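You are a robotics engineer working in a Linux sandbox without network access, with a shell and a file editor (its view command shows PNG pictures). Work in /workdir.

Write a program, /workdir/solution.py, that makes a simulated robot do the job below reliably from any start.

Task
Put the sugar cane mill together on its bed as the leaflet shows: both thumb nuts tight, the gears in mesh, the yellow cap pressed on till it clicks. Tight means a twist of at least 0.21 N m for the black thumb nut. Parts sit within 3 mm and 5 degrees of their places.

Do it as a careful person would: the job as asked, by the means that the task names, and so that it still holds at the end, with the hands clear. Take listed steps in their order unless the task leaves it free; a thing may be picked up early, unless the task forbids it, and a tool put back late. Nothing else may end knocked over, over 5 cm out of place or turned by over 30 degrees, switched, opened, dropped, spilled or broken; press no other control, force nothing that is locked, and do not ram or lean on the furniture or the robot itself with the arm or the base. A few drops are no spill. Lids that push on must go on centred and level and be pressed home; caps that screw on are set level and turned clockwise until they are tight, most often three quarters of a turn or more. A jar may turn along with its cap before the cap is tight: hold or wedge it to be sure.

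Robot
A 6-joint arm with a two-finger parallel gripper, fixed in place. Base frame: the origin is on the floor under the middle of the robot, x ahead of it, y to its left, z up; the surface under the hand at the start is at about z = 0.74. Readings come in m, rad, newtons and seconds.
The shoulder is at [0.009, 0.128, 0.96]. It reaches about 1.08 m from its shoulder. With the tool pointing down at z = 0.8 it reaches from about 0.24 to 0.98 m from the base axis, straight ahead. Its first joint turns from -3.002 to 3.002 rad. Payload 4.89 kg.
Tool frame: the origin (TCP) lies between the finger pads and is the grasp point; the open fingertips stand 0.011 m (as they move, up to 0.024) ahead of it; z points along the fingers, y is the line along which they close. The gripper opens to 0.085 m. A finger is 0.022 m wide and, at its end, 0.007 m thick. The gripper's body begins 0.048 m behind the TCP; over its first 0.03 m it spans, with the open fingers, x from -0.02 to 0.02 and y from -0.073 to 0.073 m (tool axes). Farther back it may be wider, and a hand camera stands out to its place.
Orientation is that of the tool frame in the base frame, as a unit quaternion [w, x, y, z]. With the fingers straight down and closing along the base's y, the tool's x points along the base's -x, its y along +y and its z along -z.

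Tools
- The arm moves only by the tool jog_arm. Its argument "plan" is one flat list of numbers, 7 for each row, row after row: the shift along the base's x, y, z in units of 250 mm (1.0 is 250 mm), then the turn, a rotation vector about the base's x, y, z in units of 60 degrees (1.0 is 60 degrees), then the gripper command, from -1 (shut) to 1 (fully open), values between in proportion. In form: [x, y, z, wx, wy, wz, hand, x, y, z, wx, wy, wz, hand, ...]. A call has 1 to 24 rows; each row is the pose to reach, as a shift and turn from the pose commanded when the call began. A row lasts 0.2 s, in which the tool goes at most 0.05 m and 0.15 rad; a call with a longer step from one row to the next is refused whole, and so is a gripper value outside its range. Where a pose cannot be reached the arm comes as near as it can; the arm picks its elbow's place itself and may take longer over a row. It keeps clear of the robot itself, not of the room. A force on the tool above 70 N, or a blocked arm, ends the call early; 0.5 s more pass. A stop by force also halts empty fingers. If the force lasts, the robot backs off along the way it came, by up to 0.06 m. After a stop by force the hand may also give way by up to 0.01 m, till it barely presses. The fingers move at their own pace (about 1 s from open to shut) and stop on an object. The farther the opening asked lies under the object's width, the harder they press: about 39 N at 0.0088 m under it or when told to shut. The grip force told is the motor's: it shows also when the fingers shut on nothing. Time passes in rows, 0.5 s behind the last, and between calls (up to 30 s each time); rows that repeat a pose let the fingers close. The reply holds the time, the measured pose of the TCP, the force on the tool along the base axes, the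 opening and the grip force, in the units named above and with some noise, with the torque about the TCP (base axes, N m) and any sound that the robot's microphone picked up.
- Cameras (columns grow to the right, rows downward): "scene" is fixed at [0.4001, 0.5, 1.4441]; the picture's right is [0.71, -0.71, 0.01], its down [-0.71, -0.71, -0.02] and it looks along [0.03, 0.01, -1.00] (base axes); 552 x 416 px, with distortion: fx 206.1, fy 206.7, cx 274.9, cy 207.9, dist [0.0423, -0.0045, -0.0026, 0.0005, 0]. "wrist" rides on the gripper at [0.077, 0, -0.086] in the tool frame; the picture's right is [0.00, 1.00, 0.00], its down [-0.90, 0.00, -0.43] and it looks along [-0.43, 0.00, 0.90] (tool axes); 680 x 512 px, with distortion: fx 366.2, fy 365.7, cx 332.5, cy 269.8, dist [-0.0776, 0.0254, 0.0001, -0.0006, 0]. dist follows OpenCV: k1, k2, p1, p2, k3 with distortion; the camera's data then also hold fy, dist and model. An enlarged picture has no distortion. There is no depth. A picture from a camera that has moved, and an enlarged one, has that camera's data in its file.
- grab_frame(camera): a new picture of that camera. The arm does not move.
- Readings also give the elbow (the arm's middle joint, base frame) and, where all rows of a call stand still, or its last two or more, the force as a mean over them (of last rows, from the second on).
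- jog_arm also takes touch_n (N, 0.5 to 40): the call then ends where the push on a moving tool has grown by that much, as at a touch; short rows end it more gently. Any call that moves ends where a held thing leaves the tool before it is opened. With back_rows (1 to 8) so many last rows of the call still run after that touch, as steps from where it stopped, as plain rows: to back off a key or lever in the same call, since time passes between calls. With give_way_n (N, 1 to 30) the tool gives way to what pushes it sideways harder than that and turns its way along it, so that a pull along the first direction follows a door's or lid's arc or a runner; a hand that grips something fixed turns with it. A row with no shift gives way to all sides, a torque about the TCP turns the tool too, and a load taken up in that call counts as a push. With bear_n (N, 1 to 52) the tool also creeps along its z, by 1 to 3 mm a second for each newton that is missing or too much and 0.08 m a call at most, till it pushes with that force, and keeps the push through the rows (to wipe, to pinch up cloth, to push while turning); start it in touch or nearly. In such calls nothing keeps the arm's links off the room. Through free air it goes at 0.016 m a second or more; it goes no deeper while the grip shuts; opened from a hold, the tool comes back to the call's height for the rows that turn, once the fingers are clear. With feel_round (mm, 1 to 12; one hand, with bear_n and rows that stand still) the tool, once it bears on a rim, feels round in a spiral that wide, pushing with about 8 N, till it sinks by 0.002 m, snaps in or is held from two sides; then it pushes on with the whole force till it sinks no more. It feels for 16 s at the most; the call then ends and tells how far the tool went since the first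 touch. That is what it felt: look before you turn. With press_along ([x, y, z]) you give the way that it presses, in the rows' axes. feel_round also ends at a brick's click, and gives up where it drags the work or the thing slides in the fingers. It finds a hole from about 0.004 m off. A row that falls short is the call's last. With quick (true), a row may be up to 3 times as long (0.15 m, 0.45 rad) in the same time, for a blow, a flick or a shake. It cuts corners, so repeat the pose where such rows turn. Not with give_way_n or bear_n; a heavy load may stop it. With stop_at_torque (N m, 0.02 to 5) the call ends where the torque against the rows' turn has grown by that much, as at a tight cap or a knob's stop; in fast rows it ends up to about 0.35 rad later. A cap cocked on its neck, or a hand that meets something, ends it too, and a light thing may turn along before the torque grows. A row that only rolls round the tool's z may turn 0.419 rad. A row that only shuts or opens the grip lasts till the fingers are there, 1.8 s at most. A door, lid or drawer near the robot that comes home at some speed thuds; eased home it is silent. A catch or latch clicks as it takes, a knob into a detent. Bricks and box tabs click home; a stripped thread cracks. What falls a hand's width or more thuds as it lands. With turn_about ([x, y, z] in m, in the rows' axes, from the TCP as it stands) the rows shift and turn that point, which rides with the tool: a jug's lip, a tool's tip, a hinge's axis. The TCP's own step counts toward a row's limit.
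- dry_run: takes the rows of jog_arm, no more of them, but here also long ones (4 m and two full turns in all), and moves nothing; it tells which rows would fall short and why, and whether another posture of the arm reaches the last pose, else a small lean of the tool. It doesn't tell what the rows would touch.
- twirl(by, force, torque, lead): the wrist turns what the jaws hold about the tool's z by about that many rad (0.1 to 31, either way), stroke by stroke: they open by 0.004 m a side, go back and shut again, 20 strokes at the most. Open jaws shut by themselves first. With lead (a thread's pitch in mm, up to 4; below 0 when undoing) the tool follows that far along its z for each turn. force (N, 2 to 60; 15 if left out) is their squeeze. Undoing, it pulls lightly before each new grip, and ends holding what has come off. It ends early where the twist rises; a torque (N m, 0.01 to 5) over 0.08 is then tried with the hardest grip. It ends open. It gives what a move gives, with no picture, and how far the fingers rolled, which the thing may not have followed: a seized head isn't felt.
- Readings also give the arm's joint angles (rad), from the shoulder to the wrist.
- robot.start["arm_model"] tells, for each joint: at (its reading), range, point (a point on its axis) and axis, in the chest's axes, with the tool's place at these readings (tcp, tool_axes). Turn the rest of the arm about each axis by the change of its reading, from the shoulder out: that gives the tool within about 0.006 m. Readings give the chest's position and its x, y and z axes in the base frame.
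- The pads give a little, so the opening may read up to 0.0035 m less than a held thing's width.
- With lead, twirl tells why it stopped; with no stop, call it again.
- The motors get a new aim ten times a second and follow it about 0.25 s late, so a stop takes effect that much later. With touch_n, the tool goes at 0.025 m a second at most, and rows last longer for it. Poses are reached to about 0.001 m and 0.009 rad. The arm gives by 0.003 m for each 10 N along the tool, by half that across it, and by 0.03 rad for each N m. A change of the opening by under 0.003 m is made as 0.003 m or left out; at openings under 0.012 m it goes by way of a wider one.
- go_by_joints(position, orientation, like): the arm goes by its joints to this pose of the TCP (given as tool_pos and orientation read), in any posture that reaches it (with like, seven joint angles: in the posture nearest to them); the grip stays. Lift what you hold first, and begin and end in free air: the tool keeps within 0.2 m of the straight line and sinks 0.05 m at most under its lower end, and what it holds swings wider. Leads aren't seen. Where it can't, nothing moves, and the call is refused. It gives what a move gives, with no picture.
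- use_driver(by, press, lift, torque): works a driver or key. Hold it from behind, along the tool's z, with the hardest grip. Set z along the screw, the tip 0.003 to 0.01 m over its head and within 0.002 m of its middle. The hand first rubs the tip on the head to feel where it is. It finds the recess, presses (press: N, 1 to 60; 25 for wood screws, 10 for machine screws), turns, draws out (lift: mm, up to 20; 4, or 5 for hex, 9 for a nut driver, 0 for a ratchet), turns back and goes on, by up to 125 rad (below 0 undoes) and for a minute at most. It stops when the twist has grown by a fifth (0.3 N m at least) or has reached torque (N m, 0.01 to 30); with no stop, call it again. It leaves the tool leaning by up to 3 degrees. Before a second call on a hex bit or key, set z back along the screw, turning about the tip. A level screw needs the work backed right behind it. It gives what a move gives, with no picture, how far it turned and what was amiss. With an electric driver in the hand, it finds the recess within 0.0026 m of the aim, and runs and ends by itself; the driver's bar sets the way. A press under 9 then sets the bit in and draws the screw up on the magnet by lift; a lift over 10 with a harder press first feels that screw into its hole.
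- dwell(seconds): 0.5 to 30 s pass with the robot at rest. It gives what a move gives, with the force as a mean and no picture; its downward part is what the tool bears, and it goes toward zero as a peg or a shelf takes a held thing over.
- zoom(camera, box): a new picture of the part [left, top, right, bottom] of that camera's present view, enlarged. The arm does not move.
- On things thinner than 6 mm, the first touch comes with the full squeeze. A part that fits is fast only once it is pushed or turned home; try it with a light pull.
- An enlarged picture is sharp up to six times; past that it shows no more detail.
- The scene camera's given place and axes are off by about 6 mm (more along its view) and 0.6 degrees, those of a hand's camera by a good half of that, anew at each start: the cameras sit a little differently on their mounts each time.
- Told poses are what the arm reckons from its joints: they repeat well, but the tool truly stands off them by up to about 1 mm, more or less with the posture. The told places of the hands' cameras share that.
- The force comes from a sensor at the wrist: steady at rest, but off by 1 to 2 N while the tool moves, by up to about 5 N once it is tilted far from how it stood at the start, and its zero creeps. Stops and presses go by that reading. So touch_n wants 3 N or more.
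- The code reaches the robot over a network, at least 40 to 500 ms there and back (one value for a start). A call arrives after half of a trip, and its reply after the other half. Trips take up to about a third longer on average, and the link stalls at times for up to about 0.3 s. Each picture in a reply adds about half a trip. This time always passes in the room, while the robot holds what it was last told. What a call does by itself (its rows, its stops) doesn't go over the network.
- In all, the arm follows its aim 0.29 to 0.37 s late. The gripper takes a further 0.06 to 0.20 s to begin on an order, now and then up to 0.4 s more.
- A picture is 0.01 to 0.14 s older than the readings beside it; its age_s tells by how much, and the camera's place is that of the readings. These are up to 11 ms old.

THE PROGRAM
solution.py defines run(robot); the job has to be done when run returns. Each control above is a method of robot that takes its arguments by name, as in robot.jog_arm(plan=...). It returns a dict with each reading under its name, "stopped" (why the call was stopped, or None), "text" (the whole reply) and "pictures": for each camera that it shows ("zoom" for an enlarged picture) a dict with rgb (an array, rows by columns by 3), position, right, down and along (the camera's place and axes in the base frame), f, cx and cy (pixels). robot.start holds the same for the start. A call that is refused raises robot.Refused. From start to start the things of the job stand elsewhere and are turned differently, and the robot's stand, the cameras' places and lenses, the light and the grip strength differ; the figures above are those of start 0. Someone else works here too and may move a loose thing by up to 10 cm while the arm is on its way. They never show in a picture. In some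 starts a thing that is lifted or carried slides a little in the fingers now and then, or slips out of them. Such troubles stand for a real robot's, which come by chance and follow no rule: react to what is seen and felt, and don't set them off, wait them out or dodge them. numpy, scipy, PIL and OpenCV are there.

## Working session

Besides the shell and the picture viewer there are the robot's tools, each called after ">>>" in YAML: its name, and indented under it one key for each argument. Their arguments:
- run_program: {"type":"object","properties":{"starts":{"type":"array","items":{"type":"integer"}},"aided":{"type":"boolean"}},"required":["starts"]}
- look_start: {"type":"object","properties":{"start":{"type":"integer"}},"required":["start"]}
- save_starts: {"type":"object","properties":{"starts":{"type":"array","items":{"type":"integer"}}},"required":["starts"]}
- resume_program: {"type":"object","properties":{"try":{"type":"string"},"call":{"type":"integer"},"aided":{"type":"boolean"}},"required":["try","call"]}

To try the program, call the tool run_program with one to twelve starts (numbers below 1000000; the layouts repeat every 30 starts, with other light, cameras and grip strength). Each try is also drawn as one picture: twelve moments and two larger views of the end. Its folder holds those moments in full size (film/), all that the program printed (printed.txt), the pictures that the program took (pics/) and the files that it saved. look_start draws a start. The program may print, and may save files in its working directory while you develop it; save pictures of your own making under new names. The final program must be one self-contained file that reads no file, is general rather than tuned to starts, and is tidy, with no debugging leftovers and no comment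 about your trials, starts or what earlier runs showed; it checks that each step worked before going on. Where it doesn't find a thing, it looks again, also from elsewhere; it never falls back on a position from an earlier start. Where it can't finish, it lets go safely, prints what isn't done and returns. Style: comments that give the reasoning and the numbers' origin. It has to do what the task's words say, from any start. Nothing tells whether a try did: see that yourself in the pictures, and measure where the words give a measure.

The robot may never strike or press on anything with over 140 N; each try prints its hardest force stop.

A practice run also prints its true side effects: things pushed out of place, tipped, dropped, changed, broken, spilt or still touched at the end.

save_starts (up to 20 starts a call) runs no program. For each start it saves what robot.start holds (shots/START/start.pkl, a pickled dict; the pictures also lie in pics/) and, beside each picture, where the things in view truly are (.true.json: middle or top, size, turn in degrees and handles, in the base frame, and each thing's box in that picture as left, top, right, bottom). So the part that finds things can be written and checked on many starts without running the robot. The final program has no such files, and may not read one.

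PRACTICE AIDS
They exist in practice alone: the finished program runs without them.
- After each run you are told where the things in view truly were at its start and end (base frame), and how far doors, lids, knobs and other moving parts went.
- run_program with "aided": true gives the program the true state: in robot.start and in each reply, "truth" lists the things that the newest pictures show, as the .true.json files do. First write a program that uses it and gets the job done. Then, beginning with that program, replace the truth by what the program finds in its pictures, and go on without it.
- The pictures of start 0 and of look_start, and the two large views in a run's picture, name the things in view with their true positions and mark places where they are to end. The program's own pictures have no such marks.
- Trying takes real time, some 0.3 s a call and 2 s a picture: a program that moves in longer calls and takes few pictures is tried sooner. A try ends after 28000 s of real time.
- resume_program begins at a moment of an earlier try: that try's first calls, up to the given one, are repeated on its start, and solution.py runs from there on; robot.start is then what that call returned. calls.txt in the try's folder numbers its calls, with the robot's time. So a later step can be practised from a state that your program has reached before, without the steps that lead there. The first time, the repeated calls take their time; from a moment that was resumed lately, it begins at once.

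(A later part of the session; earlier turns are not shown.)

View /workdir/start0/pics/000_wrist.png

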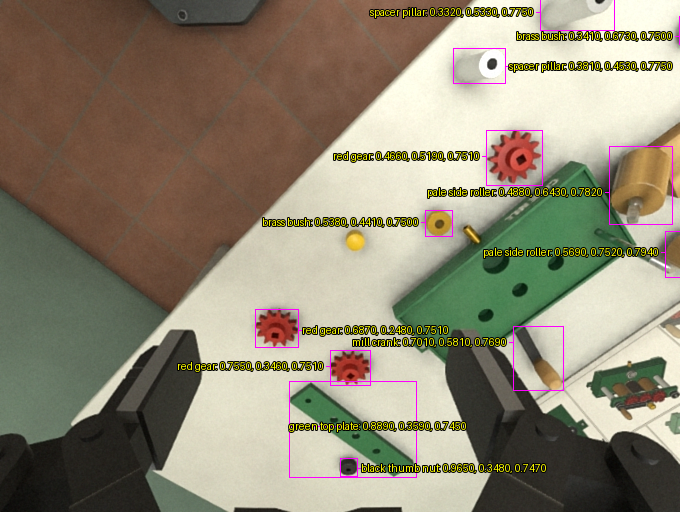

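```bash
cd /workdir; ls runs/010_start2 runs/010_start2/film | head -40; cat runs/010_start2/printed.txt | head -150
```

```text
runs/010_start2:
calls.txt
film
film.png
pics
printed.txt
rec.pkl
solution.py

runs/010_start2/film:
00_0s.png
01_39s.png
02_67s.png
03_126s.png
04_180s.png
05_257s.png
06_318s.png
07_444s.png
08_629s.png
09_1000s.png
10_1111s.png
11_1238s.png
cal [ 1.16 -1.16 -3.23 -0.22  0.22 -0.14] [ 614.6  -262.14  774.7    -0.     -0.   -135.16]
missing []
SAVED 0 call 33
1 strainer 84.7
  look strainer 0.88 [-0.19  0.35 -0.19 -0.01  0.06  0.03]
  grasp 6.0
  width 0.038 22.0 [ 0.19 -0.17  0.67]
  place 1.9
  in hand 0.84 [ 0.02  0.2   0.35  0.2  -0.38 -0.  ] tool [ 0.27  0.19 -0.27]
  aim err [ 0.27  0.1  16.75  0.   -0.19 -0.38]
  feel True 0.15 [-0.2   0.73  0.77] 0
  after 0.93 [-0.1  -0.26 -0.55 -0.24 -0.37  0.26]
SAVED 1 call 50
2 bush 144.5
  look bush 0.89 [-0.4   0.43  0.05 -0.03  0.01 -1.14]
  grasp 2.3
  width 0.0279 22.0 [-0.1   0.15  0.62]
  place 1.7
  in hand 0.87 [ 0.42 -0.26 -0.5  -1.03 -1.13 -0.01] tool [-0.31  0.    0.38]
  aim err [ 0.45 -0.85 16.74 -0.08 -0.11 -0.17]
  feel True 10.24 [ 0.16 -0.37  0.32] 0
  feel False 0.14 [-0.9   0.3   3.72] 0
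  after 0.91 [ 0.46 -0.45 -0.47 -0.24 -0.49  0.25]
SAVED 2 call 69
3 bush 182.6
  look bush 0.9 [ 0.06 -0.11 -0.06  0.02  0.01 -0.38]
  grasp 2.7
  width 0.0272 20.8 [-0.11  0.54  0.32]
  place 1.8
  in hand 0.87 [ 0.77 -0.62 -0.27 -1.07 -1.13 -0.01] tool [-0.73 -0.04  0.45]
  aim err [ 0.24 -0.51 16.16 -0.2   0.02 -0.38]
  feel True -0.14 [-0.22 -0.43 -0.02] 0
  after 0.91 [ 0.27 -0.47 -0.37 -0.33 -0.2  -0.59]
SAVED 3 call 86
4 bush 218.7
  look bush 0.92 [-0.11  0.46 -0.3  -0.    0.01 -2.14]
  grasp 6.0
  width 0.0276 21.9 [-0.31  0.05  0.68]
  place 2.0
  in hand 0.88 [ 0.57 -0.71 -0.15 -1.   -1.08 -0.01] tool [-0.85  0.03  0.32]
  aim err [ 0.43 -0.09 15.26 -0.12 -0.06 -0.03]
  feel True -0.14 [0.11 0.3  0.66] 0
  after 0.91 [-0.37 -0.31 -0.49 -0.38 -0.26 -0.09]
SAVED 4 call 104
5 king roller 263.9
   square 0.54
  look king roller 0.71 [ 0.65 -0.48 -0.02 -0.   -0.02 72.75]
  grasp 6.0
  width 0.0084 25.8 [-0.24  0.    0.69]
  place 6.0
  in hand 0.6 [ 0.78  0.15  0.44  0.21  0.01 -0.96] tool [ 1.1  -0.25 -0.36]
  aim err [-0.41  0.88 20.38  0.12 -0.12 -0.26]
  feel True 0.28 [ 0.29 -0.04  0.57] 0
  after 0.75 [ 0.39  0.56 -0.08 -0.05 -0.11 -0.53]
SAVED 5 call 122
6 side roller 305.7
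   square 0.7
  look side roller 0.76 [ 0.85  0.34 -0.05 -0.01 -0.22 87.63]
  grasp 5.9
  width 0.0084 25.5 [0.16 0.12 1.08]
  place 5.6
  in hand 0.66 [ 0.52  0.6   1.38  0.32  0.2  -0.32] tool [ 0.37 -0.29 -1.26]
  aim err [-0.37 -0.4  19.79  0.27  0.05 -0.17]
  feel True 0.19 [0.02 0.21 1.73] 0
  after 0.8 [ 0.4  -0.47  0.69 -0.07 -0.07  0.25]
SAVED 6 call 140
7 side roller 346.9
   square 0.7
  look side roller 0.73 [ 1.22  0.21  0.15 -0.11  0.02  2.68]
  grasp 5.8
  width 0.0084 25.8 [-0.02 -0.24  0.84]
  place 5.6
  in hand 0.63 [-0.77  0.7   1.37  0.05  0.22  2.58] tool [ 0.79 -0.26 -1.15]
  aim err [-0.12  0.43 20.19 -0.25  0.07 -0.34]
  feel True 0.39 [-0.01  0.05  0.7 ] 0
  after 0.79 [ 1.07  1.82  1.2   0.49 -0.08  0.05]
SAVED 7 call 158
8 pillar 392.2
  look pillar 0.84 [ 0.1   0.32  0.02  0.01 -0.11 -0.1 ]
  grasp 6.0
  width 0.0217 23.5 [-0.11 -0.22  0.83]
  place -0.9
  in hand 0.79 [-1.31  1.05  1.64  0.1   0.39  0.  ] tool [ 1.79 -0.09 -1.4 ]
  aim err [ -0.02   0.42 104.47   0.29  -0.08  -0.25]
  feel True 79.87 [-0.4   0.03  0.42] 0
  feel True 79.77 [-0.38  0.14 -0.22] 0
  feel False 0.07 [-1.1   0.41  3.52] 0
  after 0.74 [ 0.07  0.57  0.74 -0.1  -0.25  0.06]
SAVED 8 call 182
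9 pillar 455.1
  look pillar 0.88 [-0.2   0.58 -0.07  0.07 -0.1   0.08]
  grasp 6.0
  width 0.022 23.2 [-0.12  0.33  0.6 ]
  place -1.1
  in hand 0.81 [-0.34 -0.46  0.41 -0.48  0.02 -0.  ] tool [ 0.08 -0.47 -0.4 ]
  aim err [ -0.52  -0.28 103.31  -0.03   0.06   0.1 ]
  feel True 80.01 [-0.67 -0.2   0.85] 0
  feel True 80.01 [-0.59 -0.38  0.82] 0
  feel True 79.91 [-0.41 -0.38  0.71] 0
  feel True 79.91 [-0.01 -0.65  0.7 ] 0
  FEEL None [] -0.16409864113342554 [-0.74  1.58 -0.16  0.82  1.2   0.11]
  feel True -0.16 [-0.14  0.    0.31]
  after 0.73 [ 0.01  0.77  0.69 -0.08 -0.34  0.  ]
SAVED 9 call 208
10 top plate 520.9
  look top plate 0.87 [0.48 0.18 0.02 0.   0.05 0.05]
  grasp 6.0
  width 0.0441 24.9 [0.07 0.67 0.81]
  place 5.3
  in hand 0.66 [-0.33 -0.17 -0.   -0.    0.21  0.01] tool [ 0.11 -0.   -0.02]
  aim err [ 0.39  0.09 59.8  -0.17 -0.01  0.01]
  feel True -0.1 [ 0.37 -0.08 -0.06] 0
  after 0.68 [ 0.42  0.34  0.39  0.17 -0.28  0.02]
SAVED 10 call 227
11 thumb nut 567.4
  look thumb nut 0.88 [-0.32  0.48 -0.01 -0.08 -0.07 -0.79]
  grasp 6.0
  width 0.03 25.7 [-0.18  0.76  0.59]
  place 3.5
  in hand 0.67 [-0.57  0.23  0.27 -0.5   0.06 -0.  ] tool [ 0.6   0.03 -0.06]
  aim err [-0.34  0.16 23.94 -0.05  0.04  0.22]
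  feel True 7.54 [-0.69  0.28  0.83] 0
  twirl 628.5 6.94 0.0448 ['fingers rolled: 6.283', 'strokes: 4']
  twirl 659.8 5.52 0.0448 ['fingers rolled: 6.283', 'strokes: 4']
  twirl 728.3 2.43 0.0448 ['fingers rolled: 17.977', 'strokes: 7']
  twirl 778.0 1.14 0.0452 ['fingers rolled: 7.767', 'strokes: 5', 'stopped: the twist at the wrist rose to the torque asked for']
  after 0.76 [ 0.03  0.43 -0.53  0.08 -0.85  0.25]
SAVED 11 call 252
12 thumb nut 786.6
  look thumb nut 0.85 [-0.16  0.23 -0.04 -0.05 -0.02  0.07]
  grasp 6.0
  width 0.03 25.8 [-0.48  0.53 -0.14]
  place 3.1
  in hand 0.7 [-0.21  0.49  0.21 -0.11 -0.46  0.  ] tool [ 0.78  0.1  -0.14]
  aim err [ 0.12  0.07 23.78 -0.26  0.07 -0.23]
  feel True 7.68 [-0.21 -0.18  0.61] 0
  twirl 849.0 6.88 0.0448 ['fingers rolled: 6.283', 'strokes: 4']
  twirl 880.5 6.23 0.0448 ['fingers rolled: 6.283', 'strokes: 4']
  twirl 948.6 2.21 0.0452 ['fingers rolled: 18.326', 'strokes: 7']
  twirl 995.6 0.56 0.0445 ['fingers rolled: 7.138', 'strokes: 5', 'stopped: the twist at the wrist rose to the torque asked for']
  after 0.75 [-0.42  0.1   0.98  0.05  0.45  0.42]
SAVED 12 call 277
13 gear 1003.7
  look gear 0.86 [-0.07  0.52 -0.18  0.19 -0.14  0.03]
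  grasp 6.0
  width 0.0239 24.9 [-0.23  0.86 -0.04]
  place 5.8
  in hand 0.74 [ 0.21  0.27  0.18  0.01 -0.3  -0.04] tool [0.47 0.08 0.19]
  aim err [ 0.43  0.06 49.32  0.14  0.05  0.06]
  feel True 0.32 [-0.16  0.2   1.24] 0
```

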